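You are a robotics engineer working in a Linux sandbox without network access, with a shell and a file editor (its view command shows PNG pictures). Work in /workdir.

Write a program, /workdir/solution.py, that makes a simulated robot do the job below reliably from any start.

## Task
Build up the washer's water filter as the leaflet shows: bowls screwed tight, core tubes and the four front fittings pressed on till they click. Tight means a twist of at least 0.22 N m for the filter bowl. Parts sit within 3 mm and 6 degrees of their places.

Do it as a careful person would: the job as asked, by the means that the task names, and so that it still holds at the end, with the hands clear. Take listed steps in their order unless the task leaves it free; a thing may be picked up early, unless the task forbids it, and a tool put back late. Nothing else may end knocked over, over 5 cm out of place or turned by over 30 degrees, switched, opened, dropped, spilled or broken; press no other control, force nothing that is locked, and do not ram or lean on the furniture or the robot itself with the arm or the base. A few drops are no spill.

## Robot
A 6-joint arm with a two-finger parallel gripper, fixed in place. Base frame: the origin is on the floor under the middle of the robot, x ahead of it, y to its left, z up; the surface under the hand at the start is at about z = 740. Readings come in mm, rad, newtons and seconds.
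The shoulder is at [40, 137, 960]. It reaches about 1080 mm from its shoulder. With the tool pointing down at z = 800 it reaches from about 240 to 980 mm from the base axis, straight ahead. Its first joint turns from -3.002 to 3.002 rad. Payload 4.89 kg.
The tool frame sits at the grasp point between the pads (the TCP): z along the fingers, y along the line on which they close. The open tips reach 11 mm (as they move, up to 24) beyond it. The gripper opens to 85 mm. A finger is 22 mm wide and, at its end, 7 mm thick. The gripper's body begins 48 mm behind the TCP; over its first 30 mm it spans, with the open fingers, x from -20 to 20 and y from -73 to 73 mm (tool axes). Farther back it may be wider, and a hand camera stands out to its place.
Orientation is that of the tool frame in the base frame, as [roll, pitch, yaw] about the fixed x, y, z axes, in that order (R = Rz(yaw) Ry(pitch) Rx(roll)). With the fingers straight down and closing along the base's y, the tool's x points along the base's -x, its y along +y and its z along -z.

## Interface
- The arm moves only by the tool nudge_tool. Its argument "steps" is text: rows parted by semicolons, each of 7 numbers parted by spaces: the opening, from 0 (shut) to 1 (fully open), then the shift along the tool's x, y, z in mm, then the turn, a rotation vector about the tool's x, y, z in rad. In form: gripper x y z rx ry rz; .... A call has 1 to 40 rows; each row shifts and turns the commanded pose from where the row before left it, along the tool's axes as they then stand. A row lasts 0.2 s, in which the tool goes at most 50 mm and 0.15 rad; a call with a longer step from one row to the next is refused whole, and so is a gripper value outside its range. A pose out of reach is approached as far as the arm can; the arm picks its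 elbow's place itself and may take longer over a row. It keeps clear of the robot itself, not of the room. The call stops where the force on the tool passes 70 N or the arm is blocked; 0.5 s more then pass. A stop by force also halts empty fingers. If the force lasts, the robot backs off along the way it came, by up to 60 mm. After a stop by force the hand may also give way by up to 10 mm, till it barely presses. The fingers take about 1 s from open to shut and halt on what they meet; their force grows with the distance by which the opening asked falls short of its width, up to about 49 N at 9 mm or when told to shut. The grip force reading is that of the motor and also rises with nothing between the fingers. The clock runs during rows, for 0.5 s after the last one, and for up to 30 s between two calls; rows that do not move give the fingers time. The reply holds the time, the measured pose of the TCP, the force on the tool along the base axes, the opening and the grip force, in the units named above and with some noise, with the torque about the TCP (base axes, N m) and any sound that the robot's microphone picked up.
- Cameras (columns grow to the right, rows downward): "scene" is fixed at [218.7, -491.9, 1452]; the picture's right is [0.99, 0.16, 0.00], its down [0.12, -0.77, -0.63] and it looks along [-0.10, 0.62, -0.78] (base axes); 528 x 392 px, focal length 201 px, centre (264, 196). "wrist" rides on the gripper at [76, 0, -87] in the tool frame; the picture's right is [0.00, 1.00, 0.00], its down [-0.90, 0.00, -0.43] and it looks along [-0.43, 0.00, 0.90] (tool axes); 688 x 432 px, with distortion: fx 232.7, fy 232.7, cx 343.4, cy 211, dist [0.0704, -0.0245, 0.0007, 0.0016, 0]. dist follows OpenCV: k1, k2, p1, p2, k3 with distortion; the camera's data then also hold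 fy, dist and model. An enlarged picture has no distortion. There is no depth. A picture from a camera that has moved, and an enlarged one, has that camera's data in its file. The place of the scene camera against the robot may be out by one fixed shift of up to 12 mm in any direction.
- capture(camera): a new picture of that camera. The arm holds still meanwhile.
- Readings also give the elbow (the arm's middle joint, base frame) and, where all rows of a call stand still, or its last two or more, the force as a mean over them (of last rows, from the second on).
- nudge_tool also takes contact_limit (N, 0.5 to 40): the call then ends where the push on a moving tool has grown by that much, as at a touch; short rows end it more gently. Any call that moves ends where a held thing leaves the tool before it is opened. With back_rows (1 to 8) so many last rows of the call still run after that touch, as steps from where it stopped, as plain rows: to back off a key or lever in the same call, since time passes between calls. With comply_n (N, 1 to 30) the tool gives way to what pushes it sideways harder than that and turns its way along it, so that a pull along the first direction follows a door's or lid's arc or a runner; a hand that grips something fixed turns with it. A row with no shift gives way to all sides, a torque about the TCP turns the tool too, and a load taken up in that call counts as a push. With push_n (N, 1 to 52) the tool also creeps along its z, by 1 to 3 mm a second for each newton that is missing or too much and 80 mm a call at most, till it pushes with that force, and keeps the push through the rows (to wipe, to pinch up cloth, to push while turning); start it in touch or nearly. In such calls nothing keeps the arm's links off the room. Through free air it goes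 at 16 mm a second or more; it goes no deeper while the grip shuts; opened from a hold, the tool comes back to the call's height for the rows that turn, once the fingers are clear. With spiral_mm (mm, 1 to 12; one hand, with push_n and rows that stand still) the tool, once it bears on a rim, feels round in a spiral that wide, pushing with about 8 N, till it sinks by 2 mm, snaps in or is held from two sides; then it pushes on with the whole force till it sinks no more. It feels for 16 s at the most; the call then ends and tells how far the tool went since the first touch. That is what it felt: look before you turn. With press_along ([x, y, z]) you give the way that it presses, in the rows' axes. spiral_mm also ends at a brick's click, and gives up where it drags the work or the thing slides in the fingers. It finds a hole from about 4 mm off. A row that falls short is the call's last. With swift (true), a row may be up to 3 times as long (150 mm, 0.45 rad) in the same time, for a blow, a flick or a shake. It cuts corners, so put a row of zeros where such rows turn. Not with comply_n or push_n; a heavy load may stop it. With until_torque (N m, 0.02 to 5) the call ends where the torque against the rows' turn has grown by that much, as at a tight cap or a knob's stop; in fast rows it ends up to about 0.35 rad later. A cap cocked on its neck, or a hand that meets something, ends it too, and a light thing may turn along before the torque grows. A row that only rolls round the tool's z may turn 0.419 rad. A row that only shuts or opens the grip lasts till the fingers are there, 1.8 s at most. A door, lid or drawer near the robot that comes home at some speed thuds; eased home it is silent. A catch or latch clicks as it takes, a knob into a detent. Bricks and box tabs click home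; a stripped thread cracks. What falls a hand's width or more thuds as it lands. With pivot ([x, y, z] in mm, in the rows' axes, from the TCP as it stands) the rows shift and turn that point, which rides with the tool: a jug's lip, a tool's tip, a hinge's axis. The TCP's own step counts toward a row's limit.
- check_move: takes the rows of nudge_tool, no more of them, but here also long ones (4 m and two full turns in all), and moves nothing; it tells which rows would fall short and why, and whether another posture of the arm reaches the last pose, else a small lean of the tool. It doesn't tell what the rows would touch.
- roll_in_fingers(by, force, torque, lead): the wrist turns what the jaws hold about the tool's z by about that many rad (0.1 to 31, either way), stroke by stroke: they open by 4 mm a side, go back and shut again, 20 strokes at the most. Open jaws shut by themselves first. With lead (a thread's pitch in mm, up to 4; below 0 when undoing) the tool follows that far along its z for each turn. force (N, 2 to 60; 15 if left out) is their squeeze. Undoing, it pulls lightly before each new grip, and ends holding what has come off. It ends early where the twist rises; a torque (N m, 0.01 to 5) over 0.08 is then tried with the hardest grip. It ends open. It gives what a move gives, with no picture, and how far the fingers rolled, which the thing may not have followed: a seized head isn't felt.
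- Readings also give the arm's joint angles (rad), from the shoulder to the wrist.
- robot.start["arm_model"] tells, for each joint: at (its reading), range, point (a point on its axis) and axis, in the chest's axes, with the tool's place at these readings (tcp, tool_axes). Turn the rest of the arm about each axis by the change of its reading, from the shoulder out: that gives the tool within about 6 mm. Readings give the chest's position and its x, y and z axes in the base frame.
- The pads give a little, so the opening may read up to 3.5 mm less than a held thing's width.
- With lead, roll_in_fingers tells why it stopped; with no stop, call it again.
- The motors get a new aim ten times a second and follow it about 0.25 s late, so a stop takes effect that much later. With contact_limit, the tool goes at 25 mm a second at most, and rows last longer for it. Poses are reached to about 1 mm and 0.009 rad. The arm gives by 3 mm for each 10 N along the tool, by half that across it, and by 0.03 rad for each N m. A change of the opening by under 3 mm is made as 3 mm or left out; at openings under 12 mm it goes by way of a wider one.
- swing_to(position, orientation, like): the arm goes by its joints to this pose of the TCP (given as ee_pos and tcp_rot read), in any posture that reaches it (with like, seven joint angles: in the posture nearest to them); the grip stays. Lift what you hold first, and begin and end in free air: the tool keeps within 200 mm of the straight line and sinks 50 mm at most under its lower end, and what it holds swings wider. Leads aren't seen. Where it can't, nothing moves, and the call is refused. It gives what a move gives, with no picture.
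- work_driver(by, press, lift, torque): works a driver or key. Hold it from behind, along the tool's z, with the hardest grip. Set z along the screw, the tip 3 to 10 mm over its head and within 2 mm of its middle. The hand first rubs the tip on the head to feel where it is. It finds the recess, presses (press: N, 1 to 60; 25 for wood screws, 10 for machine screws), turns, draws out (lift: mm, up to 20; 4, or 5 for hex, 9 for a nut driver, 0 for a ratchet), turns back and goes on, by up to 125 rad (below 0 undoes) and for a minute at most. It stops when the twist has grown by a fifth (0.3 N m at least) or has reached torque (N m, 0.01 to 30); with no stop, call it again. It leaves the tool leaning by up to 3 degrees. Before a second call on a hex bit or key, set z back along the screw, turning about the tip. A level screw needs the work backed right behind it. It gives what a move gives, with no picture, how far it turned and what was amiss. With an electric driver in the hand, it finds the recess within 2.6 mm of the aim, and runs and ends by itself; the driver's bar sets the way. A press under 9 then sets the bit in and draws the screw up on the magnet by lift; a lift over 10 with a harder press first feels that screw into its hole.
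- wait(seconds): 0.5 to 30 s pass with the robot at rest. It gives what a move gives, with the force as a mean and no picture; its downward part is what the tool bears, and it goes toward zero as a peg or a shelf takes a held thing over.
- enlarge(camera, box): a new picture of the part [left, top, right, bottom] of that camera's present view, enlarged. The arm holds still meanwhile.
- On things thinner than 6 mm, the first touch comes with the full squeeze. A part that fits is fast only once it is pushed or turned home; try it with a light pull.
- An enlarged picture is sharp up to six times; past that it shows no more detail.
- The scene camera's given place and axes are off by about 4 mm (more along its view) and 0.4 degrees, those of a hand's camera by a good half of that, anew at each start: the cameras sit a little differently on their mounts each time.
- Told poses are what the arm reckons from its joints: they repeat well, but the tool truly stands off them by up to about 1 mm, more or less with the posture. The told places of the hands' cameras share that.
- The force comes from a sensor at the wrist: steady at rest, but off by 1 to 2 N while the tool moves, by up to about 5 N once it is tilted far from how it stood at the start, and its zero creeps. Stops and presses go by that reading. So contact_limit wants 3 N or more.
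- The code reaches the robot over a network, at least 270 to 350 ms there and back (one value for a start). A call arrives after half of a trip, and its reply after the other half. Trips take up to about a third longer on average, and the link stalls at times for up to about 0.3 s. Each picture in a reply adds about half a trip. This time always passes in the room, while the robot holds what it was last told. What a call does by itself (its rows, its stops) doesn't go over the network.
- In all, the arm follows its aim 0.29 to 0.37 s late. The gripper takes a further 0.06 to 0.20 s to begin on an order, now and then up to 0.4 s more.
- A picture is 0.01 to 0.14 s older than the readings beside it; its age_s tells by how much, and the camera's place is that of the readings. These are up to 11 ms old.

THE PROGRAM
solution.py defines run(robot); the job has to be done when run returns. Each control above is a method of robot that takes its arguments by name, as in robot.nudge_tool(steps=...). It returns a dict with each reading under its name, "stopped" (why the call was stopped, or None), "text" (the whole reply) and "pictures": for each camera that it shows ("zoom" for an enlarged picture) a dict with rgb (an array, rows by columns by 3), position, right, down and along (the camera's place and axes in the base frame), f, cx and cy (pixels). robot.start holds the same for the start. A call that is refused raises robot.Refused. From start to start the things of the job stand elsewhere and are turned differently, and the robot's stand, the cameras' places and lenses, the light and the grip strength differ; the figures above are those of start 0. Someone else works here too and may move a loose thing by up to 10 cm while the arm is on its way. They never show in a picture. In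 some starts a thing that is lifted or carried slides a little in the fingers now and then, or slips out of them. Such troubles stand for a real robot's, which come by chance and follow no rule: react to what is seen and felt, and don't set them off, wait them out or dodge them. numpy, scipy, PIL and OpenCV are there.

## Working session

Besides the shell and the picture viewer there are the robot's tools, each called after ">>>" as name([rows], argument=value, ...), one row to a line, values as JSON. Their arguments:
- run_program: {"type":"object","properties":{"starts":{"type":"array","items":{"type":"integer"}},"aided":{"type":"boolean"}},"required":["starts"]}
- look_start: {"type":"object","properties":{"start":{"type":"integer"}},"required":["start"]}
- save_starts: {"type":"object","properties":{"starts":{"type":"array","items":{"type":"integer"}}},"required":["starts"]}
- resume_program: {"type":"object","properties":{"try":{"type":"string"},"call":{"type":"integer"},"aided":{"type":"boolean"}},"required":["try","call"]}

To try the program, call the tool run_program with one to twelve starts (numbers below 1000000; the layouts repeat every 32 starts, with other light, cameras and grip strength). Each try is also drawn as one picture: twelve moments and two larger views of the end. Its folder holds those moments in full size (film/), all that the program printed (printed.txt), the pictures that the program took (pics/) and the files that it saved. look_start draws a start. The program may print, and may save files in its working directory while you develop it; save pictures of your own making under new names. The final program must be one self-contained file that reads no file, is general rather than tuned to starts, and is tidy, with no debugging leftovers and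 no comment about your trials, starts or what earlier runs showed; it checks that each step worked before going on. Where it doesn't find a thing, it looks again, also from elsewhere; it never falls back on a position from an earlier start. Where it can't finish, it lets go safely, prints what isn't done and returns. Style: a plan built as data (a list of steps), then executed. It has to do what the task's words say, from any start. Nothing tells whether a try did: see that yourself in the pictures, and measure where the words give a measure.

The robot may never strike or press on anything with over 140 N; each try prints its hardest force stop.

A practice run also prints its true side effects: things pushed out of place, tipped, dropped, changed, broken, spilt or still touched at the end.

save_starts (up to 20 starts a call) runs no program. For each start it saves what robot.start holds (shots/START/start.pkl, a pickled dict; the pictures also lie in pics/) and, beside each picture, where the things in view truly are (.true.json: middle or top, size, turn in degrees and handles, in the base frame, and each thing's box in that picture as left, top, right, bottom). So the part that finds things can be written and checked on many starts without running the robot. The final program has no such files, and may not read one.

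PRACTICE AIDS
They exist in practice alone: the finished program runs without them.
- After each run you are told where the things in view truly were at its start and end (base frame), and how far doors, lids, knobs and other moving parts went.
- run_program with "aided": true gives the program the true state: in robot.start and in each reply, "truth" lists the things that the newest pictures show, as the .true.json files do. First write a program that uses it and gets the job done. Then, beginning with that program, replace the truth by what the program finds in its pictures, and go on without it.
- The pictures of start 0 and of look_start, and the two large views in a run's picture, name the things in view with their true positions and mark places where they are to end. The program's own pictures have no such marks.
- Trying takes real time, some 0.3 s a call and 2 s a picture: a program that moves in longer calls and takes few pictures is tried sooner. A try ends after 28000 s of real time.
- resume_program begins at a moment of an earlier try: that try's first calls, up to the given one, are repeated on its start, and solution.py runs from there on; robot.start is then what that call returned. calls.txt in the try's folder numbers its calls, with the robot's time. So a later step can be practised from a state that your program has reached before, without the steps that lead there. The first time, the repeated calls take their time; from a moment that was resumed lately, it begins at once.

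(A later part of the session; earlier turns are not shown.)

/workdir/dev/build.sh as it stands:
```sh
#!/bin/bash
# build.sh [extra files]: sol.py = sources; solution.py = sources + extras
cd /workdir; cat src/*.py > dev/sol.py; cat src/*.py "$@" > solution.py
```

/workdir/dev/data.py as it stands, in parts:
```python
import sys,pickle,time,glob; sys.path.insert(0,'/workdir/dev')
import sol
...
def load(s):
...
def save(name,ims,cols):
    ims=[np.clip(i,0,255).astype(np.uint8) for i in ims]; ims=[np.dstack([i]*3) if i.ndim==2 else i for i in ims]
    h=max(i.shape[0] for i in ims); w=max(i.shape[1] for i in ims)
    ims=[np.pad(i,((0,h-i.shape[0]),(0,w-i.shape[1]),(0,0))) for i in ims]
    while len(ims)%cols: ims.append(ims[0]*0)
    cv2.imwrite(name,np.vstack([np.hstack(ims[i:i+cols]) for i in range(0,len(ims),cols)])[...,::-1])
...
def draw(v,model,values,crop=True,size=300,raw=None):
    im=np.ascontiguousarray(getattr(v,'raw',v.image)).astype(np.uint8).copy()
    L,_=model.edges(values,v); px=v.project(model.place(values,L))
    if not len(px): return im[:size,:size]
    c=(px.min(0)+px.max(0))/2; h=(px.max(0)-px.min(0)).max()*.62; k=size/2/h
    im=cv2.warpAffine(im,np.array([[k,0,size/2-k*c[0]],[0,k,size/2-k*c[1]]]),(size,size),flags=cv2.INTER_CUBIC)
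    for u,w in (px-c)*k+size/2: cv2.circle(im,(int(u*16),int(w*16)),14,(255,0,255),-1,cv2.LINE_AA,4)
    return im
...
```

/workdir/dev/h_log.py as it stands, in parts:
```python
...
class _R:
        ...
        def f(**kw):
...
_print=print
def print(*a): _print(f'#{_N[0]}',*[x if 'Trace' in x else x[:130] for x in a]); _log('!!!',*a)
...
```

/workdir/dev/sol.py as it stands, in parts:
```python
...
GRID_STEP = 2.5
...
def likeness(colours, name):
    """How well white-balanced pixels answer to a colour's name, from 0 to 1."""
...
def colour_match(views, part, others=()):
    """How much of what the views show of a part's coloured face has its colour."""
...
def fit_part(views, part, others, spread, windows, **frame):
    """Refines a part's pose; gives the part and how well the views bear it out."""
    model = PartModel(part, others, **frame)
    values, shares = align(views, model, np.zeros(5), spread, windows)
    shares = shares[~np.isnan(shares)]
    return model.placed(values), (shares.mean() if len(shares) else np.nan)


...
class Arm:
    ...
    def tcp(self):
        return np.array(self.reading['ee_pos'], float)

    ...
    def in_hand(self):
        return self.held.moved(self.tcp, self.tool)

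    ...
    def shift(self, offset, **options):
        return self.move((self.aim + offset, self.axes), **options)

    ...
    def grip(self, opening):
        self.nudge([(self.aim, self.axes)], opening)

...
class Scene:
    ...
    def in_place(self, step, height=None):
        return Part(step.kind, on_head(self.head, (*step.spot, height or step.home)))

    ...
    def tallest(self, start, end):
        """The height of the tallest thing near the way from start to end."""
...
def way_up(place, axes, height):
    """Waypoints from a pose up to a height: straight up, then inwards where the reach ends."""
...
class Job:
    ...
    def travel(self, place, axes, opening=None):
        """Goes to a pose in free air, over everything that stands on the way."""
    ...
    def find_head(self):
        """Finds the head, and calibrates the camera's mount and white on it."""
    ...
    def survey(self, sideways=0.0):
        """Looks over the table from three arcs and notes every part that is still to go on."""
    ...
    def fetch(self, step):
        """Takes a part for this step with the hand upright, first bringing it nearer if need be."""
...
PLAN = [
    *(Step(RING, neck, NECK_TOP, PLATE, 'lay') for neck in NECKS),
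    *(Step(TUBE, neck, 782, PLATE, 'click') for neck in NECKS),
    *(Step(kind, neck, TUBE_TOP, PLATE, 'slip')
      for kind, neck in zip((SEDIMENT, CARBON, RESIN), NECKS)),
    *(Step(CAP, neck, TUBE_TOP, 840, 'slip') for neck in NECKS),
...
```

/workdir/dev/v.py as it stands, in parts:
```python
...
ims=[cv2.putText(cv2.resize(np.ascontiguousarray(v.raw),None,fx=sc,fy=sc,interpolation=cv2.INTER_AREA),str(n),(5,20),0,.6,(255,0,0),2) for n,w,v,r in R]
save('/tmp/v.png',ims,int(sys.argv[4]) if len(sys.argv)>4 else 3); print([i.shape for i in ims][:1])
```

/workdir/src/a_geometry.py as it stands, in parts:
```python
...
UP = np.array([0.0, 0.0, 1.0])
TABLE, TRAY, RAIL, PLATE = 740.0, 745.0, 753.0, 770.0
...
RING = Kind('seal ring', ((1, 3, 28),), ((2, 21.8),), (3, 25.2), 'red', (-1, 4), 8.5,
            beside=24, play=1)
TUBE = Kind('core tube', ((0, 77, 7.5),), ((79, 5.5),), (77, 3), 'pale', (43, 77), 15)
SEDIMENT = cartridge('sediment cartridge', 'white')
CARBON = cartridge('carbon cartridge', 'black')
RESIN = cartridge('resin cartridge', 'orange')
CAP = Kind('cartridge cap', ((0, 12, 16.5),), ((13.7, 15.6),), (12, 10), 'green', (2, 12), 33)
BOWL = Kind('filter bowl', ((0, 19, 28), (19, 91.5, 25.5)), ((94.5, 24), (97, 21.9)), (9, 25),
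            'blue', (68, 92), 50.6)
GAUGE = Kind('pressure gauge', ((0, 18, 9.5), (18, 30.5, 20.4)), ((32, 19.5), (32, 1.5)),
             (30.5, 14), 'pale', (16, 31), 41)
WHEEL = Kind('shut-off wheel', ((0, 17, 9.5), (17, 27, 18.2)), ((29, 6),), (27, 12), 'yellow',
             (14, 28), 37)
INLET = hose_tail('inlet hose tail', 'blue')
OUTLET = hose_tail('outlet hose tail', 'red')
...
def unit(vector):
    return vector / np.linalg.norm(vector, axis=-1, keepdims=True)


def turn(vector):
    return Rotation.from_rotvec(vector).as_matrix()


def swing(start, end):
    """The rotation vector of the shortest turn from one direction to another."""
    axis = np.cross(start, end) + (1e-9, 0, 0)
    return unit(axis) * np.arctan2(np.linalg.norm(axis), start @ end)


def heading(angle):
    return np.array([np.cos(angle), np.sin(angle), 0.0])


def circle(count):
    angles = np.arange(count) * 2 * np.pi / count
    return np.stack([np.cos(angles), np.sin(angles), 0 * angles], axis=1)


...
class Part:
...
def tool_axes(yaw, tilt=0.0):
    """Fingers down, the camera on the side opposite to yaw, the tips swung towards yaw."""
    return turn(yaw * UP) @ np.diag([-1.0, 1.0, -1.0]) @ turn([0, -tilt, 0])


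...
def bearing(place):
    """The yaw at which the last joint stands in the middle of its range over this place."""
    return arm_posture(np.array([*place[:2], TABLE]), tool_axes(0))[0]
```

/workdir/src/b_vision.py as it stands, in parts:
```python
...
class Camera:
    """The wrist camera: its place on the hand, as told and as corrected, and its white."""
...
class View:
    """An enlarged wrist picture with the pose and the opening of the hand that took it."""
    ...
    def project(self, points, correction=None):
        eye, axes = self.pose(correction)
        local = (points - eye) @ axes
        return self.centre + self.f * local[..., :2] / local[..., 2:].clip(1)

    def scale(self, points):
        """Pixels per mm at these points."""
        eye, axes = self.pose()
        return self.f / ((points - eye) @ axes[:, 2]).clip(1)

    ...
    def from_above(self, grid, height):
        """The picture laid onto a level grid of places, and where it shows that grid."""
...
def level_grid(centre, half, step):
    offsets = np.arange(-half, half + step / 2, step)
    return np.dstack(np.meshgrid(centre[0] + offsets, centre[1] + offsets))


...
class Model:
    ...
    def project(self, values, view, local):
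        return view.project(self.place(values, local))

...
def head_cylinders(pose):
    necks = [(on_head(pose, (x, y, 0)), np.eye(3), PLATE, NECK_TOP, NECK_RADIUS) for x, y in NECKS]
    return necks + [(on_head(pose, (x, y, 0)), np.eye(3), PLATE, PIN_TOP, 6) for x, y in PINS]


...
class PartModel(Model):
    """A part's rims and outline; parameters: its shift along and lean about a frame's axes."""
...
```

```bash
cd /workdir && cat > dev/h_drop.py <<'E'

def run(robot):
    r=_R(robot); job=Job(r,PLAN); arm,sc=job.arm,job.scene
    job.find_head(); job.survey()
    rng=np.random.default_rng(int(sc.head[0]*1000)); D=[]; first=[(p.kind.name,p.foot.copy()) for p in sc.loose]
    pack=lambda v:dict(image=np.clip(v.image,0,255).astype(np.uint8),**{k:x for k,x in vars(v).items() if k not in('image','camera')})
    steps=[PLAN[i] for i in (0,3,int(rng.integers(6,9)),9,12,15,16,17,18)]
    for step in steps:
        try:
            job.fetch(step)
            goal=sc.in_place(step).foot; share=rng.uniform(.15,1.0); spot=arm.tcp+share*(goal-arm.tcp)
            for _ in range(30):
                if all(np.linalg.norm((spot-d['centre'])[:2])>90 for d in D): break
                spot=arm.tcp+rng.uniform(.15,1)*(goal-arm.tcp)+rng.normal(0,50,3)
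            h=sc.tallest(arm.aim,goal)+40+arm.tcp[2]-arm.in_hand().foot[2]; way=unit((goal-arm.tcp)*[1,1,0]); spot[2]=h
            job.travel(spot-way*70,arm.axes); w=arm.held.kind.width; arm.held=None
            pace=rng.uniform(15,35); d=(way*pace)@arm.axes
            rows=[f'{o/85:.3f} {d[0]:.2f} {d[1]:.2f} {d[2]:.2f} 0 0 0' for o in (w+14,)*5]
            arm.reading=r.nudge_tool(steps='; '.join(rows)); arm.aim,arm.axes=arm.tcp,arm.tool; arm.opening=w+14
            job.travel(np.array([*spot[:2],1020]),tool_axes(bearing(spot)),85); arm.look()
            c=[t for t in _T[0] if t['name']==step.kind.name and not any(n==t['name'] and np.linalg.norm(f[:2]-t['centre'][:2])<2 for n,f in first)]
            if not c: print(step.kind.name,'not seen',spot.round()); continue
            t=c[0]; c=np.array(t['centre']); V=[]
            for a in (-1.6,-.55,.55,1.6):
                tool=tool_axes(bearing(c)+a); z=sc.tallest(c,c)+45
                job.travel(*way_up(c+45*tool[:,0],tool,max(z,c[2]+80))[-1],85)
                V.append(pack(arm.look(c+70*np.concatenate([circle(8),circle(8)+.5*UP]))))
            t=min([u for u in _T[0] if u['name']==t['name']] or [t],key=lambda u:np.linalg.norm(u['centre']-c))
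            D.append(dict(kind=step.kind.name,centre=np.array(t['centre']),truth=t,views=V,spot=spot))
            _print(step.kind.name,'off',(np.array(t['centre'])-spot)[:2].round(),'z',t['foot_top_z'],'tilt',t['tilt'])
        except Trouble as e:
            _print(step.kind.name,e); arm.held=None; arm.grip(60); arm.shift(60*UP,step=8)
    S=[]; lk=arm.look; known=[(p.kind.name,p.foot.copy()) for p in sc.loose]
    def look(p=None): v=lk(p); S.append(pack(v)); return v
    arm.look=look; job.survey()
    pickle.dump(dict(cam=vars(arm.camera),head=sc.head,drops=D,survey=S,known=known),open('drops.pkl','wb'))
E
dev/build.sh dev/h_log.py dev/h_drop.py
```

```text
(no output)
```

>>> run_program(starts=[1,2,5,13,14,20], aided=true)

```text
start 1: the program ran to its end; ended at 480 s after 253 calls; force stops 0; side effects: none; picture: runs/032_start1/film.png
truly, at the start (base frame, mm): filter head middle [683.0, 328.0, 763.0], turned 68.0 degrees; seal ring middle [374.0, 587.0, 755.0], turned -45.0 degrees; sediment cartridge middle [651.0, 622.0, 780.0], turned -45.0 degrees; cartridge cap middle [477.0, 689.0, 752.0], turned -45.0 degrees; seal ring middle [435.0, 527.0, 755.0], turned -45.0 degrees; carbon cartridge middle [530.0, 742.0, 780.0], turned -45.0 degrees; cartridge cap middle [537.0, 629.0, 752.0], turned -45.0 degrees; seal ring middle [495.0, 467.0, 755.0], turned -45.0 degrees; resin cartridge middle [590.0, 682.0, 780.0], turned -45.0 degrees; cartridge cap middle [598.0, 569.0, 752.0], turned -45.0 degrees; core tube middle [428.0, 640.0, 784.0], turned -45.0 degrees; filter bowl middle [951.0, 301.0, 793.0], turned -45.0 degrees; core tube middle [488.0, 580.0, 784.0], turned -45.0 degrees; filter bowl middle [1011.0, 240.0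, 793.0], turned -45.0 degrees; core tube middle [548.0, 520.0, 784.0], turned -45.0 degrees; filter bowl middle [1071.0, 180.0, 793.0], turned -45.0 degrees
truly, at the end (base frame, mm): filter head middle [683.0, 328.0, 763.0], turned 68.0 degrees; seal ring middle [374.0, 587.0, 755.0], turned -45.0 degrees; sediment cartridge middle [651.0, 622.0, 780.0], turned -45.0 degrees; cartridge cap middle [477.0, 689.0, 752.0], turned -45.0 degrees; seal ring middle [435.0, 527.0, 755.0], turned -45.0 degrees; carbon cartridge middle [530.0, 742.0, 780.0], turned -45.0 degrees; cartridge cap middle [537.0, 629.0, 752.0], turned -45.0 degrees; seal ring middle [599.0, 311.0, 765.0], turned -73.0 degrees; resin cartridge middle [608.0, 635.0, 780.0], turned -37.0 degrees; cartridge cap middle [679.0, 527.0, 747.0], turned 169.0 degrees; core tube middle [428.0, 640.0, 784.0], turned -45.0 degrees; filter bowl middle [937.0, 273.0, 793.0], turned -45.0 degrees; core tube middle [488.0, 580.0, 784.0], turned -45.0 degrees; filter bowl middle [1011.0, 240.0, 793.0], turned -45.0 degrees; core tube middle [561.0, 503.0, 755.0], turned -161.0 degrees; filter bowl middle [1071.0, 180.0, 793.0], turned -45.0 degrees
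seal ring off [-17.  37.] z [731.0, 800.0] tilt 63
core tube off [-43.  88.] z [743.0, 768.0] tilt 95
resin cartridge off [-25.  65.] z [745.0, 815.0] tilt 0
cartridge cap off [-12.  70.] z [740.0, 753.0] tilt 180
filter bowl the filter bowl is not where it was
#162 pressure gauge not seen [842. 131. 919.]
#176 shut-off wheel not seen [825. 268. 917.]
#190 inlet hose tail not seen [793. 163. 908.]
#219 outlet hose tail not seen [765. 360. 908.]

start 2: the program ran to its end; ended at 560 s after 282 calls; force stops 0; side effects: none; picture: runs/032_start2/film.png
truly, at the start (base frame, mm): filter head middle [668.0, 180.0, 763.0], turned -146.0 degrees; seal ring middle [374.0, 445.0, 755.0], turned -45.0 degrees; sediment cartridge middle [651.0, 481.0, 780.0], turned -45.0 degrees; cartridge cap middle [477.0, 548.0, 752.0], turned -45.0 degrees; seal ring middle [435.0, 385.0, 755.0], turned -45.0 degrees; carbon cartridge middle [530.0, 601.0, 780.0], turned -45.0 degrees; cartridge cap middle [537.0, 488.0, 752.0], turned -45.0 degrees; seal ring middle [495.0, 325.0, 755.0], turned -45.0 degrees; resin cartridge middle [590.0, 541.0, 780.0], turned -45.0 degrees; cartridge cap middle [598.0, 428.0, 752.0], turned -45.0 degrees; core tube middle [428.0, 498.0, 784.0], turned -45.0 degrees; filter bowl middle [951.0, 159.0, 793.0], turned -45.0 degrees; core tube middle [488.0, 438.0, 784.0], turned -45.0 degrees; filter bowl middle [1011.0, 99.0, 793.0], turned -45.0 degrees; core tube middle [548.0, 378.0, 784.0], turned -45.0 degrees; filter bowl middle [1071.0, 39.0, 793.0], turned -45.0 degrees
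truly, at the end (base frame, mm): filter head middle [668.0, 180.0, 763.0], turned -146.0 degrees; seal ring middle [374.0, 445.0, 755.0], turned -45.0 degrees; sediment cartridge middle [655.0, 299.0, 757.0], turned 71.0 degrees; cartridge cap middle [477.0, 548.0, 752.0], turned -45.0 degrees; seal ring middle [546.0, 344.0, 754.0], turned 128.0 degrees; cartridge cap middle [501.0, 416.0, 752.0], turned -55.0 degrees; seal ring middle [494.0, 325.0, 755.0], turned -46.0 degrees; cartridge cap middle [598.0, 428.0, 752.0], turned -45.0 degrees; core tube middle [428.0, 498.0, 784.0], turned -45.0 degrees; filter bowl middle [664.0, -67.0, 767.0], turned -12.0 degrees; core tube middle [592.0, 277.0, 748.0], turned 102.0 degrees; filter bowl middle [1011.0, 99.0, 793.0], turned -45.0 degrees; core tube middle [548.0, 379.0, 784.0], turned -47.0 degrees; filter bowl middle [1071.0, 39.0, 793.0], turned -45.0 degrees; inlet hose tail middle [832.0, -23.0, 767.0], turned -43.0 degrees; outlet hose tail middle [533.0, 20.0, 750.0], turned -19.0 degrees
seal ring off [-95.  73.] z [742.0, 765.0] tilt 165
core tube off [-7.  6.] z [740.0, 819.0] tilt 0
carbon cartridge off [29. 62.] z [738.0, 786.0] tilt 90
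cartridge cap the cartridge cap is not where it was
filter bowl off [ -40. -140.] z [726.0, 808.0] tilt 92
#177 pressure gauge not seen [804.  44. 918.]
#191 shut-off wheel not seen [688. 165. 916.]
#219 inlet hose tail not seen [810.  42. 907.]
#247 outlet hose tail not seen [580. 137. 892.]

start 5: the program ran to its end; ended at 552 s after 293 calls; force stops 0; side effects: none; picture: runs/032_start5/film.png
truly, at the start (base frame, mm): filter head middle [722.0, 377.0, 763.0], turned -45.0 degrees; seal ring middle [374.0, 587.0, 755.0], turned -45.0 degrees; sediment cartridge middle [651.0, 622.0, 780.0], turned -45.0 degrees; cartridge cap middle [477.0, 689.0, 752.0], turned -45.0 degrees; seal ring middle [435.0, 527.0, 755.0], turned -45.0 degrees; carbon cartridge middle [530.0, 742.0, 780.0], turned -45.0 degrees; cartridge cap middle [537.0, 629.0, 752.0], turned -45.0 degrees; seal ring middle [495.0, 467.0, 755.0], turned -45.0 degrees; resin cartridge middle [590.0, 682.0, 780.0], turned -45.0 degrees; cartridge cap middle [598.0, 569.0, 752.0], turned -45.0 degrees; core tube middle [428.0, 640.0, 784.0], turned -45.0 degrees; filter bowl middle [951.0, 301.0, 793.0], turned -45.0 degrees; core tube middle [488.0, 580.0, 784.0], turned -45.0 degrees; filter bowl middle [1011.0, 240.0, 793.0], turned -45.0 degrees; core tube middle [548.0, 520.0, 784.0], turned -45.0 degrees; filter bowl middle [1071.0, 180.0, 793.0], turned -45.0 degrees
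truly, at the end (base frame, mm): filter head middle [722.0, 377.0, 763.0], turned -45.0 degrees; sediment cartridge middle [681.0, 607.0, 766.0], turned 61.0 degrees; seal ring middle [435.0, 527.0, 755.0], turned -45.0 degrees; cartridge cap middle [688.0, 545.0, 747.0], turned -40.0 degrees; core tube middle [428.0, 640.0, 784.0], turned -45.0 degrees; filter bowl middle [612.0, 186.0, 767.0], turned 113.0 degrees; filter bowl middle [1011.0, 240.0, 793.0], turned -45.0 degrees; core tube middle [612.0, 546.0, 756.0], turned 73.0 degrees; filter bowl middle [1071.0, 180.0, 793.0], turned -45.0 degrees; inlet hose tail middle [676.0, 343.0, 792.0], turned -47.0 degrees; outlet hose tail middle [729.0, 224.0, 750.0], turned -163.0 degrees; pressure gauge middle [687.0, 245.0, 756.0], turned 145.0 degrees; shut-off wheel middle [937.0, 162.0, 759.0], turned 160.0 degrees; bowl tray middle [940.0, 169.0, 748.0], turned -45.0 degrees
seal ring off [-75.  37.] z [735.0, 802.0] tilt 124
core tube off [-11.  62.] z [742.0, 770.0] tilt 84
sediment cartridge off [-49. 153.] z [741.0, 791.0] tilt 97
cartridge cap off [-13.  29.] z [740.0, 753.0] tilt 0
filter bowl off [ -77. -162.] z [726.0, 808.0] tilt 92
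#202 pressure gauge not seen [731. 239. 919.]
#216 shut-off wheel not seen [849. 239. 916.]
#230 inlet hose tail not seen [643. 387. 906.]
#259 outlet hose tail not seen [766. 240. 908.]

start 13: the program ran to its end; ended at 566 s after 290 calls; force stops 0; side effects: none; picture: runs/032_start13/film.png
truly, at the start (base frame, mm): filter head middle [739.0, 330.0, 763.0], turned -162.0 degrees; seal ring middle [410.0, 552.0, 755.0], turned -45.0 degrees; sediment cartridge middle [686.0, 587.0, 780.0], turned -45.0 degrees; cartridge cap middle [513.0, 654.0, 752.0], turned -45.0 degrees; seal ring middle [470.0, 491.0, 755.0], turned -45.0 degrees; carbon cartridge middle [566.0, 707.0, 780.0], turned -45.0 degrees; cartridge cap middle [573.0, 594.0, 752.0], turned -45.0 degrees; seal ring middle [530.0, 431.0, 755.0], turned -45.0 degrees; resin cartridge middle [626.0, 647.0, 780.0], turned -45.0 degrees; cartridge cap middle [633.0, 534.0, 752.0], turned -45.0 degrees; core tube middle [463.0, 604.0, 784.0], turned -45.0 degrees; filter bowl middle [986.0, 265.0, 793.0], turned -45.0 degrees; core tube middle [523.0, 544.0, 784.0], turned -45.0 degrees; filter bowl middle [1046.0, 205.0, 793.0], turned -45.0 degrees; core tube middle [583.0, 484.0, 784.0], turned -45.0 degrees; filter bowl middle [1107.0, 145.0, 793.0], turned -45.0 degrees
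truly, at the end (base frame, mm): filter head middle [739.0, 330.0, 763.0], turned -162.0 degrees; seal ring middle [410.0, 552.0, 755.0], turned -45.0 degrees; sediment cartridge middle [673.0, 580.0, 762.0], turned 45.0 degrees; cartridge cap middle [513.0, 654.0, 752.0], turned -45.0 degrees; seal ring middle [470.0, 491.0, 755.0], turned -45.0 degrees; carbon cartridge middle [566.0, 707.0, 780.0], turned -45.0 degrees; cartridge cap middle [573.0, 594.0, 752.0], turned -45.0 degrees; seal ring middle [740.0, 352.0, 774.0], turned -54.0 degrees; resin cartridge middle [626.0, 647.0, 780.0], turned -45.0 degrees; cartridge cap middle [792.0, 396.0, 777.0], turned -38.0 degrees; core tube middle [463.0, 604.0, 784.0], turned -45.0 degrees; filter bowl middle [750.0, 112.0, 767.0], turned 1.0 degrees; core tube middle [523.0, 544.0, 784.0], turned -45.0 degrees; filter bowl middle [1046.0, 205.0, 793.0], turned -45.0 degrees; core tube middle [601.0, 472.0, 784.0], turned -56.0 degrees; filter bowl middle [1107.0, 145.0, 793.0], turned -45.0 degrees
seal ring off [-55.  10.] z [770.0, 779.0] tilt 4
core tube off [-34.  20.] z [745.0, 824.0] tilt 0
sediment cartridge off [-69.  95.] z [744.0, 781.0] tilt 90
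cartridge cap off [-48.  48.] z [770.0, 783.0] tilt 0
filter bowl off [ -37. -149.] z [726.0, 808.0] tilt 92
#195 pressure gauge not seen [868.  86. 918.]
#209 shut-off wheel not seen [798. 278. 917.]
#223 inlet hose tail not seen [853. 171. 907.]
#251 outlet hose tail not seen [806.  28. 892.]

start 14: the program ran to its end; ended at 445 s after 249 calls; force stops 0; side effects: none; picture: runs/032_start14/film.png
truly, at the start (base frame, mm): filter head middle [594.0, 365.0, 763.0], turned 43.0 degrees; seal ring middle [304.0, 587.0, 755.0], turned -45.0 degrees; sediment cartridge middle [580.0, 622.0, 780.0], turned -45.0 degrees; cartridge cap middle [407.0, 689.0, 752.0], turned -45.0 degrees; seal ring middle [364.0, 527.0, 755.0], turned -45.0 degrees; carbon cartridge middle [460.0, 742.0, 780.0], turned -45.0 degrees; cartridge cap middle [467.0, 629.0, 752.0], turned -45.0 degrees; seal ring middle [424.0, 467.0, 755.0], turned -45.0 degrees; resin cartridge middle [520.0, 682.0, 780.0], turned -45.0 degrees; cartridge cap middle [527.0, 569.0, 752.0], turned -45.0 degrees; core tube middle [357.0, 640.0, 784.0], turned -45.0 degrees; filter bowl middle [880.0, 301.0, 793.0], turned -45.0 degrees; core tube middle [417.0, 580.0, 784.0], turned -45.0 degrees; filter bowl middle [940.0, 240.0, 793.0], turned -45.0 degrees; core tube middle [477.0, 520.0, 784.0], turned -45.0 degrees; filter bowl middle [1001.0, 180.0, 793.0], turned -45.0 degrees
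truly, at the end (base frame, mm): filter head middle [594.0, 365.0, 763.0], turned 43.0 degrees; seal ring middle [304.0, 587.0, 755.0], turned -45.0 degrees; sediment cartridge middle [580.0, 622.0, 780.0], turned -45.0 degrees; cartridge cap middle [407.0, 689.0, 752.0], turned -45.0 degrees; seal ring middle [364.0, 527.0, 755.0], turned -45.0 degrees; carbon cartridge middle [650.0, 406.0, 787.0], turned -69.0 degrees; cartridge cap middle [467.0, 629.0, 752.0], turned -45.0 degrees; seal ring middle [423.0, 466.0, 755.0], turned -56.0 degrees; resin cartridge middle [520.0, 682.0, 780.0], turned -45.0 degrees; cartridge cap middle [518.0, 373.0, 777.0], turned -43.0 degrees; core tube middle [357.0, 640.0, 784.0], turned -45.0 degrees; filter bowl middle [657.0, 171.0, 774.0], turned 25.0 degrees; core tube middle [417.0, 580.0, 784.0], turned -45.0 degrees; filter bowl middle [940.0, 240.0, 793.0], turned -45.0 degrees; core tube middle [483.0, 494.0, 784.0], turned -24.0 degrees; filter bowl middle [1001.0, 180.0, 793.0], turned -45.0 degrees
seal ring the seal ring slipped from the fingers
core tube off [-7. 45.] z [745.0, 824.0] tilt 0
carbon cartridge off [29. 66.] z [766.0, 808.0] tilt 90
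cartridge cap off [-3. 58.] z [770.0, 783.0] tilt 0
filter bowl off [105. -78.] z [733.0, 816.0] tilt 81
#171 pressure gauge not seen [640. 265. 919.]
#185 shut-off wheel not seen [788. 240. 917.]
#199 inlet hose tail not seen [566. 257. 908.]
#213 outlet hose tail not seen [762. 472. 908.]

start 20: the program ran to its end; ended at 482 s after 265 calls; force stops 0; side effects: none; picture: runs/032_start20/film.png
truly, at the start (base frame, mm): filter head middle [588.0, 329.0, 763.0], turned -31.0 degrees; seal ring middle [268.0, 552.0, 755.0], turned -45.0 degrees; sediment cartridge middle [544.0, 587.0, 780.0], turned -45.0 degrees; cartridge cap middle [371.0, 654.0, 752.0], turned -45.0 degrees; seal ring middle [329.0, 491.0, 755.0], turned -45.0 degrees; carbon cartridge middle [424.0, 707.0, 780.0], turned -45.0 degrees; cartridge cap middle [431.0, 594.0, 752.0], turned -45.0 degrees; seal ring middle [389.0, 431.0, 755.0], turned -45.0 degrees; resin cartridge middle [484.0, 647.0, 780.0], turned -45.0 degrees; cartridge cap middle [491.0, 534.0, 752.0], turned -45.0 degrees; core tube middle [321.0, 604.0, 784.0], turned -45.0 degrees; filter bowl middle [845.0, 265.0, 793.0], turned -45.0 degrees; core tube middle [382.0, 544.0, 784.0], turned -45.0 degrees; filter bowl middle [905.0, 205.0, 793.0], turned -45.0 degrees; core tube middle [442.0, 484.0, 784.0], turned -45.0 degrees; filter bowl middle [965.0, 145.0, 793.0], turned -45.0 degrees
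truly, at the end (base frame, mm): filter head middle [588.0, 329.0, 763.0], turned -31.0 degrees; seal ring middle [268.0, 552.0, 755.0], turned -45.0 degrees; sediment cartridge middle [544.0, 587.0, 780.0], turned -45.0 degrees; cartridge cap middle [371.0, 654.0, 752.0], turned -45.0 degrees; seal ring middle [329.0, 491.0, 755.0], turned -45.0 degrees; carbon cartridge middle [424.0, 707.0, 780.0], turned -45.0 degrees; cartridge cap middle [431.0, 594.0, 752.0], turned -45.0 degrees; resin cartridge middle [539.0, 539.0, 766.0], turned 68.0 degrees; core tube middle [321.0, 604.0, 784.0], turned -45.0 degrees; filter bowl middle [908.0, 297.0, 773.0], turned -86.0 degrees; core tube middle [382.0, 544.0, 784.0], turned -45.0 degrees; filter bowl middle [905.0, 205.0, 793.0], turned -45.0 degrees; core tube middle [429.0, 498.0, 784.0], turned -26.0 degrees; filter bowl middle [965.0, 145.0, 793.0], turned -45.0 degrees; inlet hose tail middle [741.0, 228.0, 757.0], turned -118.0 degrees; outlet hose tail middle [786.0, 103.0, 755.0], turned -26.0 degrees
seal ring off [-41.   5.] z [745.0, 761.0] tilt 12
core tube off [-43.  44.] z [745.0, 824.0] tilt 0
resin cartridge off [-68. 107.] z [741.0, 791.0] tilt 97
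cartridge cap off [-58.  38.] z [742.0, 771.0] tilt 161
filter bowl off [138.   0.] z [734.0, 813.0] tilt 101
#179 pressure gauge not seen [556. 282. 919.]
#193 shut-off wheel not seen [725. 209. 917.]
#215 inlet hose tail not seen [591. 235. 907.]
#229 outlet hose tail not seen [751. 172. 907.]
```

```bash
cd /workdir && cat >> dev/data.py <<'E'
def unpack(cam,d):
    v=View.__new__(View); vars(v).update(d); v.raw=v.image; v.image=v.image.astype(np.float32); v.camera=cam; return v
def load_drops(run):
    D=pickle.load(open(f'/workdir/runs/{run}/drops.pkl','rb')); cam=Camera.__new__(Camera); vars(cam).update(D['cam'])
    D['survey']=[unpack(cam,d) for d in D['survey']]
    for d in D['drops']: d['views']=[unpack(cam,x) for x in d['views']]
    D['known']=[Part(KN[n],f) for n,f in D['known']]
    return D
E
cat > /tmp/t.py <<'E'
import sys; sys.path.insert(0,'/workdir/dev')
from data import *
ims=[]
for s in (1,2,5,13,14,20):
    D=load_drops(f'032_start{s}')
    for d in D['drops']:
        v=d['views'][1]; c=v.project(d['centre'][None])[0]; h=60*v.scale(d['centre'][None])[0]; k=130/h
        im=cv2.warpAffine(v.raw,np.array([[k,0,130-k*c[0]],[0,k,130-k*c[1]]]),(260,260),flags=cv2.INTER_AREA)
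        ims.append(cv2.putText(im,f"{s} t{d['truth']['tilt']}",(3,16),0,.55,(255,0,0),2))
save('/tmp/v.png',ims,7)
E
python /tmp/t.py
```

```text
(no output)
```

View /tmp/v.png

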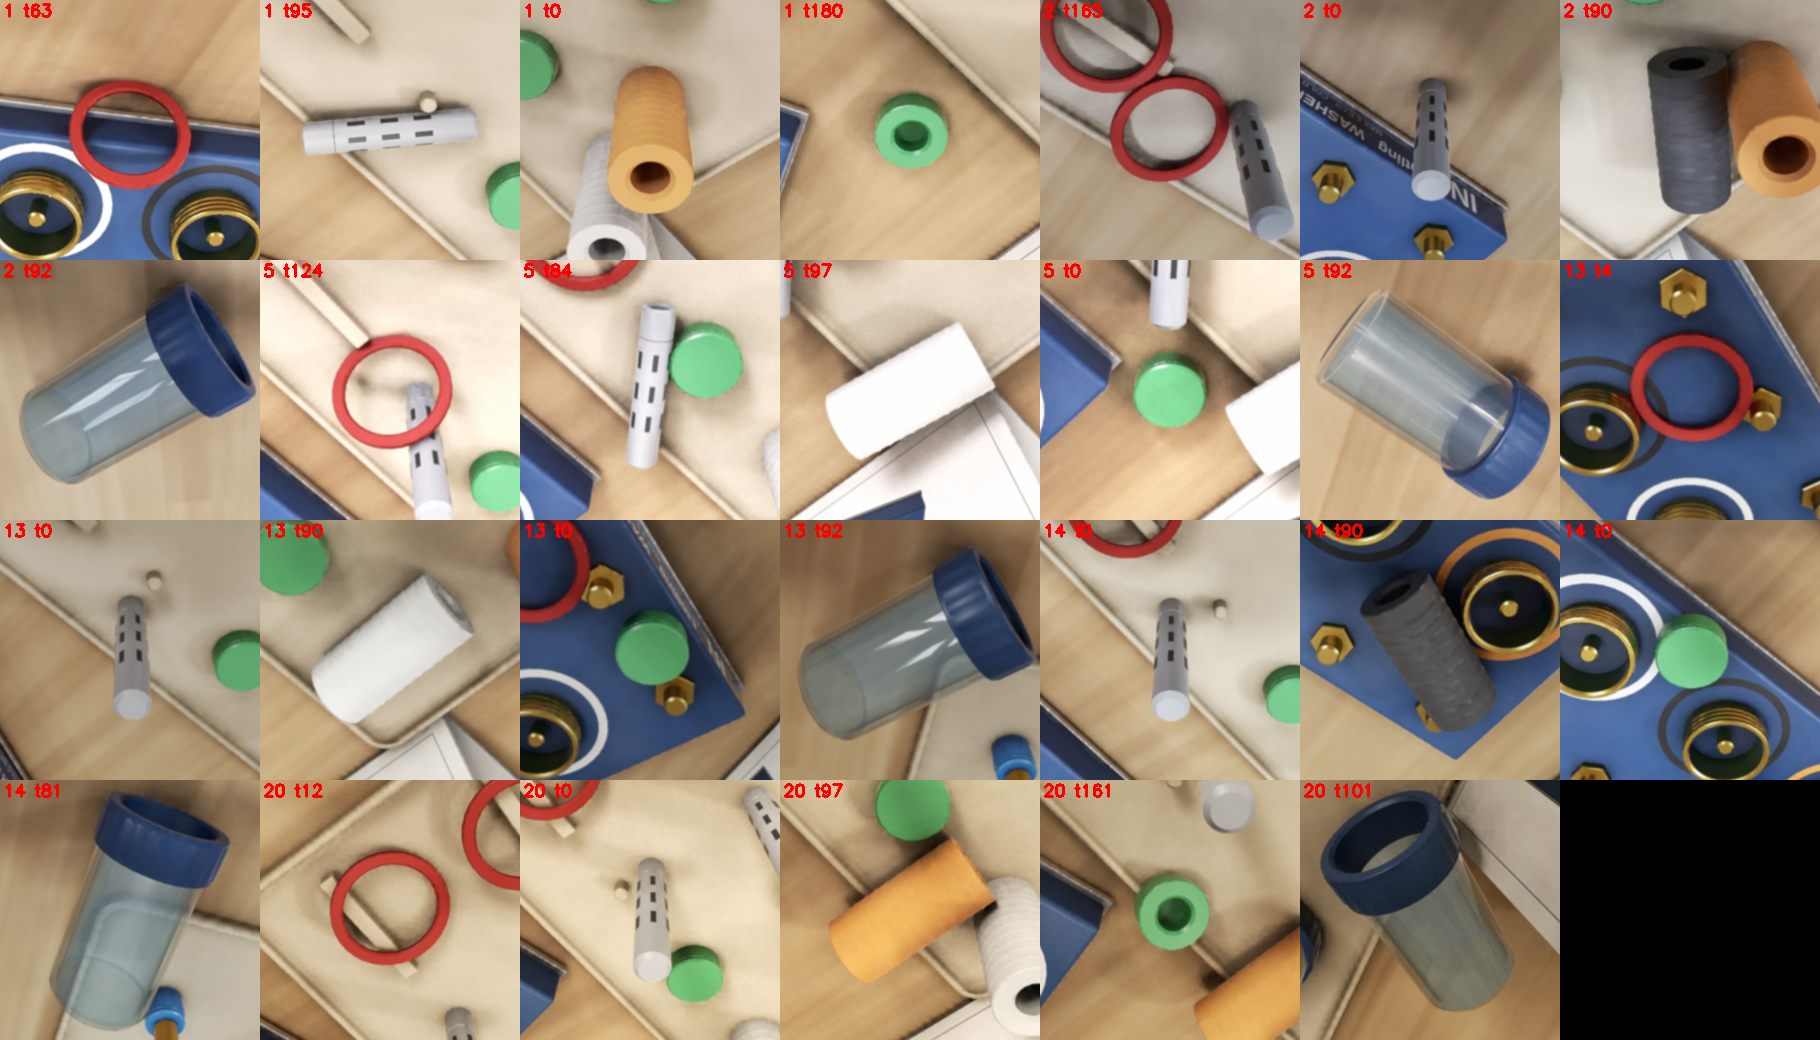

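```bash
cd /workdir && python - <<'E'
import json,glob
import numpy as np
seen=0
for s in range(32):
    T=[t for f in glob.glob(f'shots/{s}/pics/*.true.json') for t in (lambda j:j if isinstance(j,list) else j.get('things',j))(json.load(open(f)))]
    L=[t for t in T if 'leaflet' in t['name'] or 'tray' in t['name']]
    if s<3:
        for t in {t['name']:t for t in L}.values(): print(s,{k:v for k,v in t.items() if k!='box'})
print(sorted({t['name'] for s in range(32) for f in glob.glob(f'shots/{s}/pics/*.true.json') for t in (lambda j:j if isinstance(j,list) else j.get('things',j))(json.load(open(f)))}))
E
cat > /tmp/t.py <<'E'
import sys; sys.path.insert(0,'/workdir/dev')
from data import *
D=load_drops('032_start5'); V=D['survey']
sc=cv2.imread('/workdir/runs/032_start5/pics/000_scene.png')[...,::-1]
save('/tmp/v.png',[cv2.resize(V[i].raw,None,fx=.75,fy=.75,interpolation=cv2.INTER_AREA) for i in (2,3,7,9,12,13,14)]+[cv2.resize(sc,(516,383))],4)
E
python /tmp/t.py
```

```text
['carbon cartridge', 'cartridge cap', 'core tube', 'filter bowl', 'filter head', 'inlet hose tail', 'resin cartridge', 'seal ring', 'sediment cartridge']
```

View /tmp/v.png

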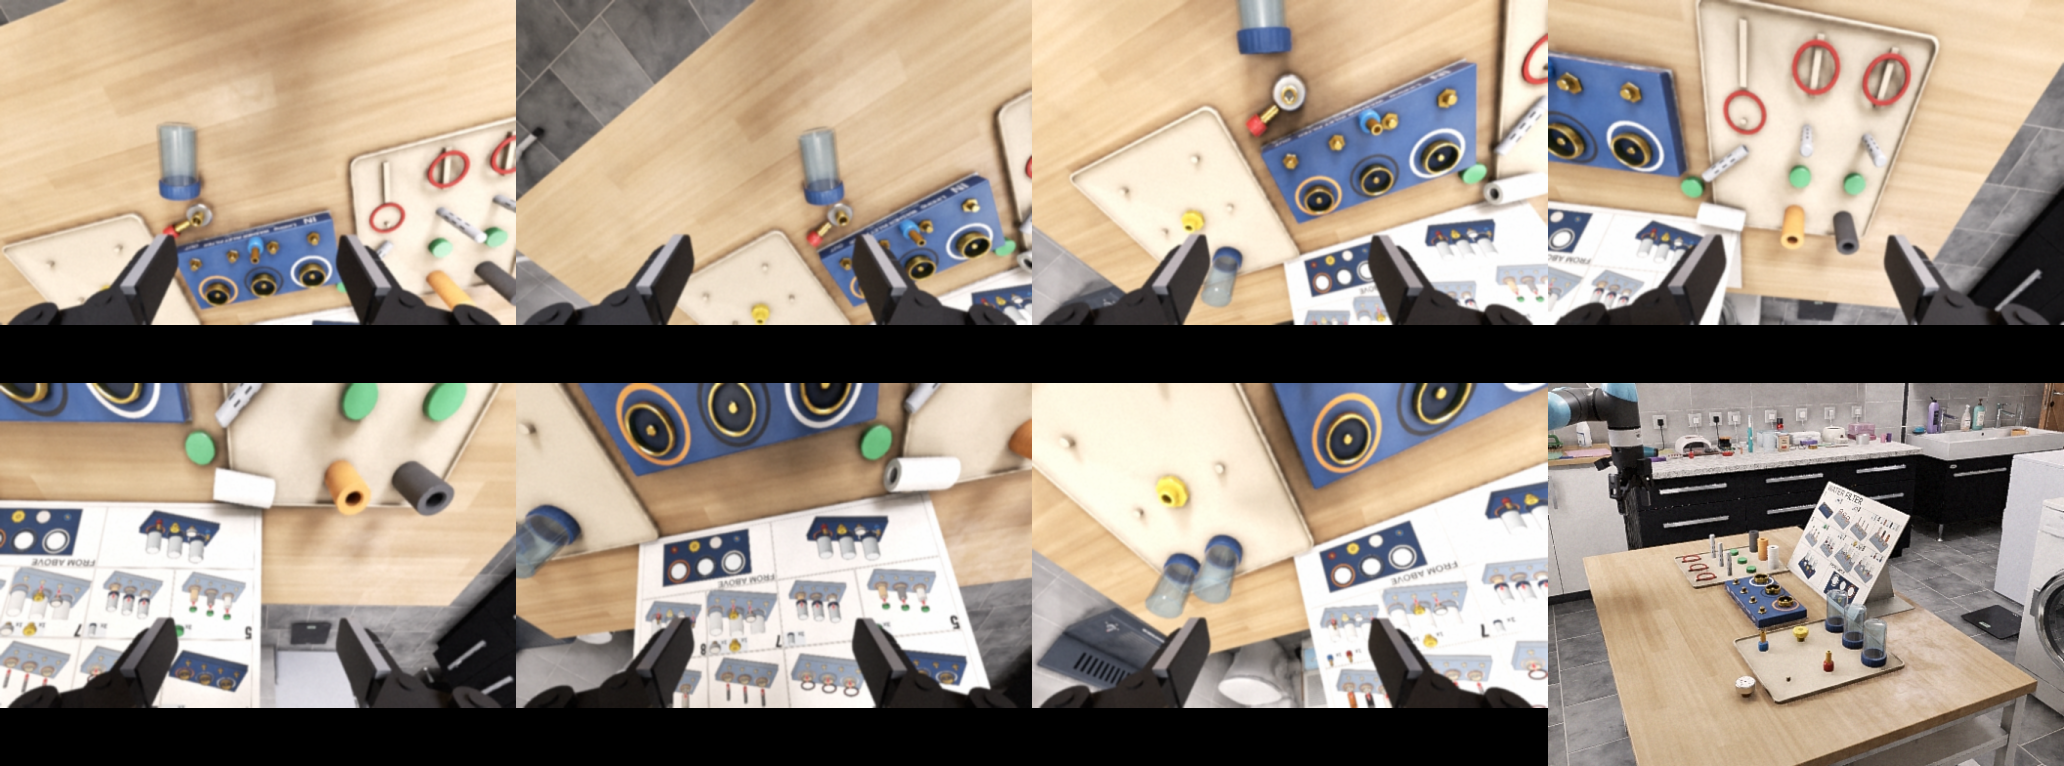

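```bash
cd /workdir && cat > /tmp/stray.py <<'E'
import sys; sys.path.insert(0,'/workdir/dev')
from data import *
from scipy.ndimage import gaussian_filter
HEART={RING:(2,28),TUBE:(39,30),SEDIMENT:(35,32),CARBON:(35,32),RESIN:(35,32),CAP:(7,17),BOWL:(10,28),GAUGE:(27,20),WHEEL:(19,18),INLET:(9,13),OUTLET:(9,13)}
def agreement(views,colour,grid,height):
    total,count=0,0.5
    for view in views:
        colours,seen=view.from_above(grid,height)
        total,count=total+likeness(colours,colour)*seen,count+seen
    return total/count*(count>2)
def lumps(views,kind,grid,others):
    heights=np.arange(TABLE+3,PLATE+60,6); size=HEART[kind][1]
    vol=np.array([agreement(views,kind.colour,grid,h) for h in heights])**4
    pts=np.stack(np.broadcast_arrays(grid[...,0],grid[...,1],heights[:,None,None]),-1)
    idx=vol>0.01; P=pts[idx]; keep=np.ones(len(P),bool)
    for foot,axes,lo,hi,r in others:
        L=(P-foot)@axes; keep&=~((np.hypot(L[:,0],L[:,1])<r+4)&(L[:,2]>lo-25)&(L[:,2]<hi+25))
    vol[idx]*=keep
    flat=vol.max(0); s=.75*size/GRID_STEP
    sc=gaussian_filter(flat,s)-gaussian_filter(flat,2*s)
    out=[]
    for pk in map(tuple,np.argwhere((sc==maximum_filter(sc,9))&(sc>.005))):
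        w=vol*(np.linalg.norm(grid-grid[pk],axis=2)<1.4*size)
        out.append((sc[pk],(pts*w[...,None]).sum((0,1,2))/w.sum()))
    return sorted(out,key=lambda o:-o[0])
def fit_any(views,kind,heart,others):
    others=[c for c in others if np.linalg.norm(c[0]-heart)<150]
    h=HEART[kind][0]; fits=[]
    for i,z in enumerate(np.linspace(1,-1,60)):
        a=z*UP+np.sqrt(1-z*z)*heading(2.4*i); ax=turn(swing(UP,a)); p=Part(kind,heart-h*a,ax)
        fits.append(fit_part(views[:4],p,others,(5,5,5,.2,.2),(8,5,3),frame=ax,pivot=h))
    fits.sort(key=lambda f:-np.nan_to_num(f[1]))
    fits=[fit_part(views,p,others,(3,3,3,.1,.1),(4,3,2,1.5,1,.7),frame=p.axes,pivot=h) for p,_ in fits[:8]]
    return sorted(fits,key=lambda f:-np.nan_to_num(f[1]))
if __name__=='__main__':
  ims=[]
  for s in (1,2,5,13,14,20):
    D=load_drops(f'032_start{s}')
    for d in D['drops']:
        k=KN[d['kind']]; V=d['views']; t=time.time()
        others=head_cylinders(D['head'])+[c for p in D['known'] for c in p.cylinders if np.linalg.norm(p.foot[:2]-d['centre'][:2])>20]
        L=lumps(V,k,level_grid(d['centre']+[7,-6,0],90,GRID_STEP),[c for p in D['known'] for c in p.cylinders if p.kind.colour==k.colour])
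        if not L: print(s,k.name,'no lump'); continue
        best=max(((fit_any(V,k,l[1],others),l) for l in L[:2]),key=lambda f:np.nan_to_num(f[0][0][1]))
        F,l=best; p,sh=F[0]; c=p.foot+p.axes[:,2]*k.height/2
        other=[f[1] for f in F if f[0].axes[:,2]@p.axes[:,2]<.9]
        print(s,k.name[:9],'lumps',[round(float(x[0]),2) for x in L[:3]],'heart err',(l[1]-p.foot-p.axes[:,2]*HEART[k][0]).round(),'err',(c-d['centre']).round(1),f"tilt {np.degrees(p.lean):.0f}/{d['truth']['tilt']} share {sh:.2f} next {max(other,default=0):.2f} col {colour_match(V,p):.2f} {time.time()-t:.0f}s",flush=True)
        ims.append(draw(V[1],PartModel(p,others),np.zeros(5),size=250))
  save('/tmp/v.png',ims,7)
E
python /tmp/stray.py
```

```text
1 seal ring lumps [0.09] heart err [-0.  0.  1.] err [-0.7  0.3  1.3] tilt 118/63 share 0.78 next 0.73 col 1.00 2s
1 core tube lumps [0.11] heart err [-1. -0.  4.] err [0.2 0.3 0.5] tilt 94/95 share 0.81 next 0.77 col 0.98 2s
1 resin car lumps [0.12] heart err [-2.  0.  1.] err [ 0.2 -0.   0.5] tilt 0/0 share 0.85 next 0.84 col 1.00 2s
1 cartridge lumps [0.23] heart err [-1. -0.  9.] err [ 0.2  0.4 -0.6] tilt 179/180 share 0.89 next 0.75 col 1.00 2s
2 seal ring lumps [0.06] heart err [-5. -3.  9.] err [ 0.4  0.1 -0.4] tilt 14/165 share 0.81 next 0.81 col 0.91 2s
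2 core tube lumps [0.06, 0.02] heart err [ 4. -1. -1.] err [ 0.2  0.4 25.6] tilt 180/0 share 0.54 next 0.50 col 0.16 3s
2 carbon ca lumps [0.15, 0.14] heart err [ 1. -4.  7.] err [10.5  1.4  0.6] tilt 90/90 share 0.49 next 0.42 col 0.50 4s
2 filter bo lumps [0.17] heart err [-1.  2.  6.] err [-0.1 -0.5 -0.1] tilt 92/92 share 0.72 next 0.61 col 0.89 2s
5 seal ring lumps [0.09, 0.01] heart err [ 0. -0.  2.] err [-0.9  0.3 -0.3] tilt 125/124 share 0.82 next 0.80 col 1.00 4s
5 core tube lumps [0.14, 0.07, 0.02] heart err [-1. -1.  7.] err [-0.5 -0.2 -0.7] tilt 84/84 share 0.81 next 0.80 col 0.87 3s
5 sediment  lumps [0.11, 0.11] heart err [ 1.  3. 10.] err [ 0.4 -0.4 -0.1] tilt 83/97 share 0.80 next 0.77 col 0.47 3s
5 cartridge lumps [0.23] heart err [-1. -1.  9.] err [ 0.4 -0.4 -1.9] tilt 180/0 share 0.81 next 0.80 col 0.99 1s
5 filter bo lumps [0.15] heart err [-7. -3.  9.] err [73.2 40.2 20.6] tilt 64/92 share 0.33 next 0.30 col 0.75 2s
13 seal ring lumps [0.09] heart err [0. 1. 1.] err [-0.8  0.7  0.2] tilt 4/4 share 0.84 next 0.83 col 0.98 2s
13 core tube lumps [0.02, 0.02] heart err [-4.  3.  9.] err [ 87.1 -87.3 -29.3] tilt 83/0 share 0.67 next 0.63 col 0.01 3s
13 sediment  lumps [0.16, 0.15] heart err [ 1. -1.  7.] err [-0.8  0.7  0.1] tilt 90/90 share 0.77 next 0.75 col 0.48 3s
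13 cartridge lumps [0.25, 0.01] heart err [ 0.  0. -2.] err [-0.8  1.  -1.6] tilt 180/0 share 0.87 next 0.78 col 1.00 3s
13 filter bo lumps [0.14, 0.06] heart err [-2.  4. 11.] err [-0.4 -0.1 -0.3] tilt 92/92 share 0.67 next 0.31 col 0.81 5s
14 core tube lumps [0.03] heart err [-1.  1.  2.] err [ 0.2  0.2 19.7] tilt 180/0 share 0.53 next 0.50 col 0.46 2s
14 carbon ca lumps [0.21] heart err [ 1.  3. -6.] err [ 0.9  0.3 -0.2] tilt 90/90 share 0.79 next 0.76 col 0.99 2s
14 cartridge lumps [0.24] heart err [ 1.  0. -2.] err [ 0.5  0.4 -1.2] tilt 180/0 share 0.88 next 0.83 col 1.00 2s
14 filter bo lumps [0.14, 0.09] heart err [-6.  1. 11.] err [-0.8 -2.6  1.1] tilt 80/81 share 0.43 next 0.37 col 0.81 5s
20 seal ring lumps [0.09] heart err [-2.  1.  8.] err [-0.4  0.2  0.2] tilt 167/12 share 0.88 next 0.86 col 1.00 2s
20 core tube lumps [0.04, 0.03, 0.02] heart err [-5.  2. -3.] err [ 86.4 -74.8  -8.5] tilt 124/0 share 0.39 next 0.36 col 0.00 2s
20 resin car lumps [0.19] heart err [-2. -5.  6.] err [  9.3 -10.7   2.3] tilt 97/97 share 0.38 next 0.35 col 0.98 2s
20 cartridge lumps [0.22] heart err [-1.  0.  4.] err [ 0.3  0.2 -0.4] tilt 160/161 share 0.82 next 0.72 col 0.93 2s
20 filter bo lumps [0.15, 0.14] heart err [ 0. -1. -0.] err [ 0.3 -0.3  0.1] tilt 101/101 share 0.76 next 0.59 col 0.95 4s
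```

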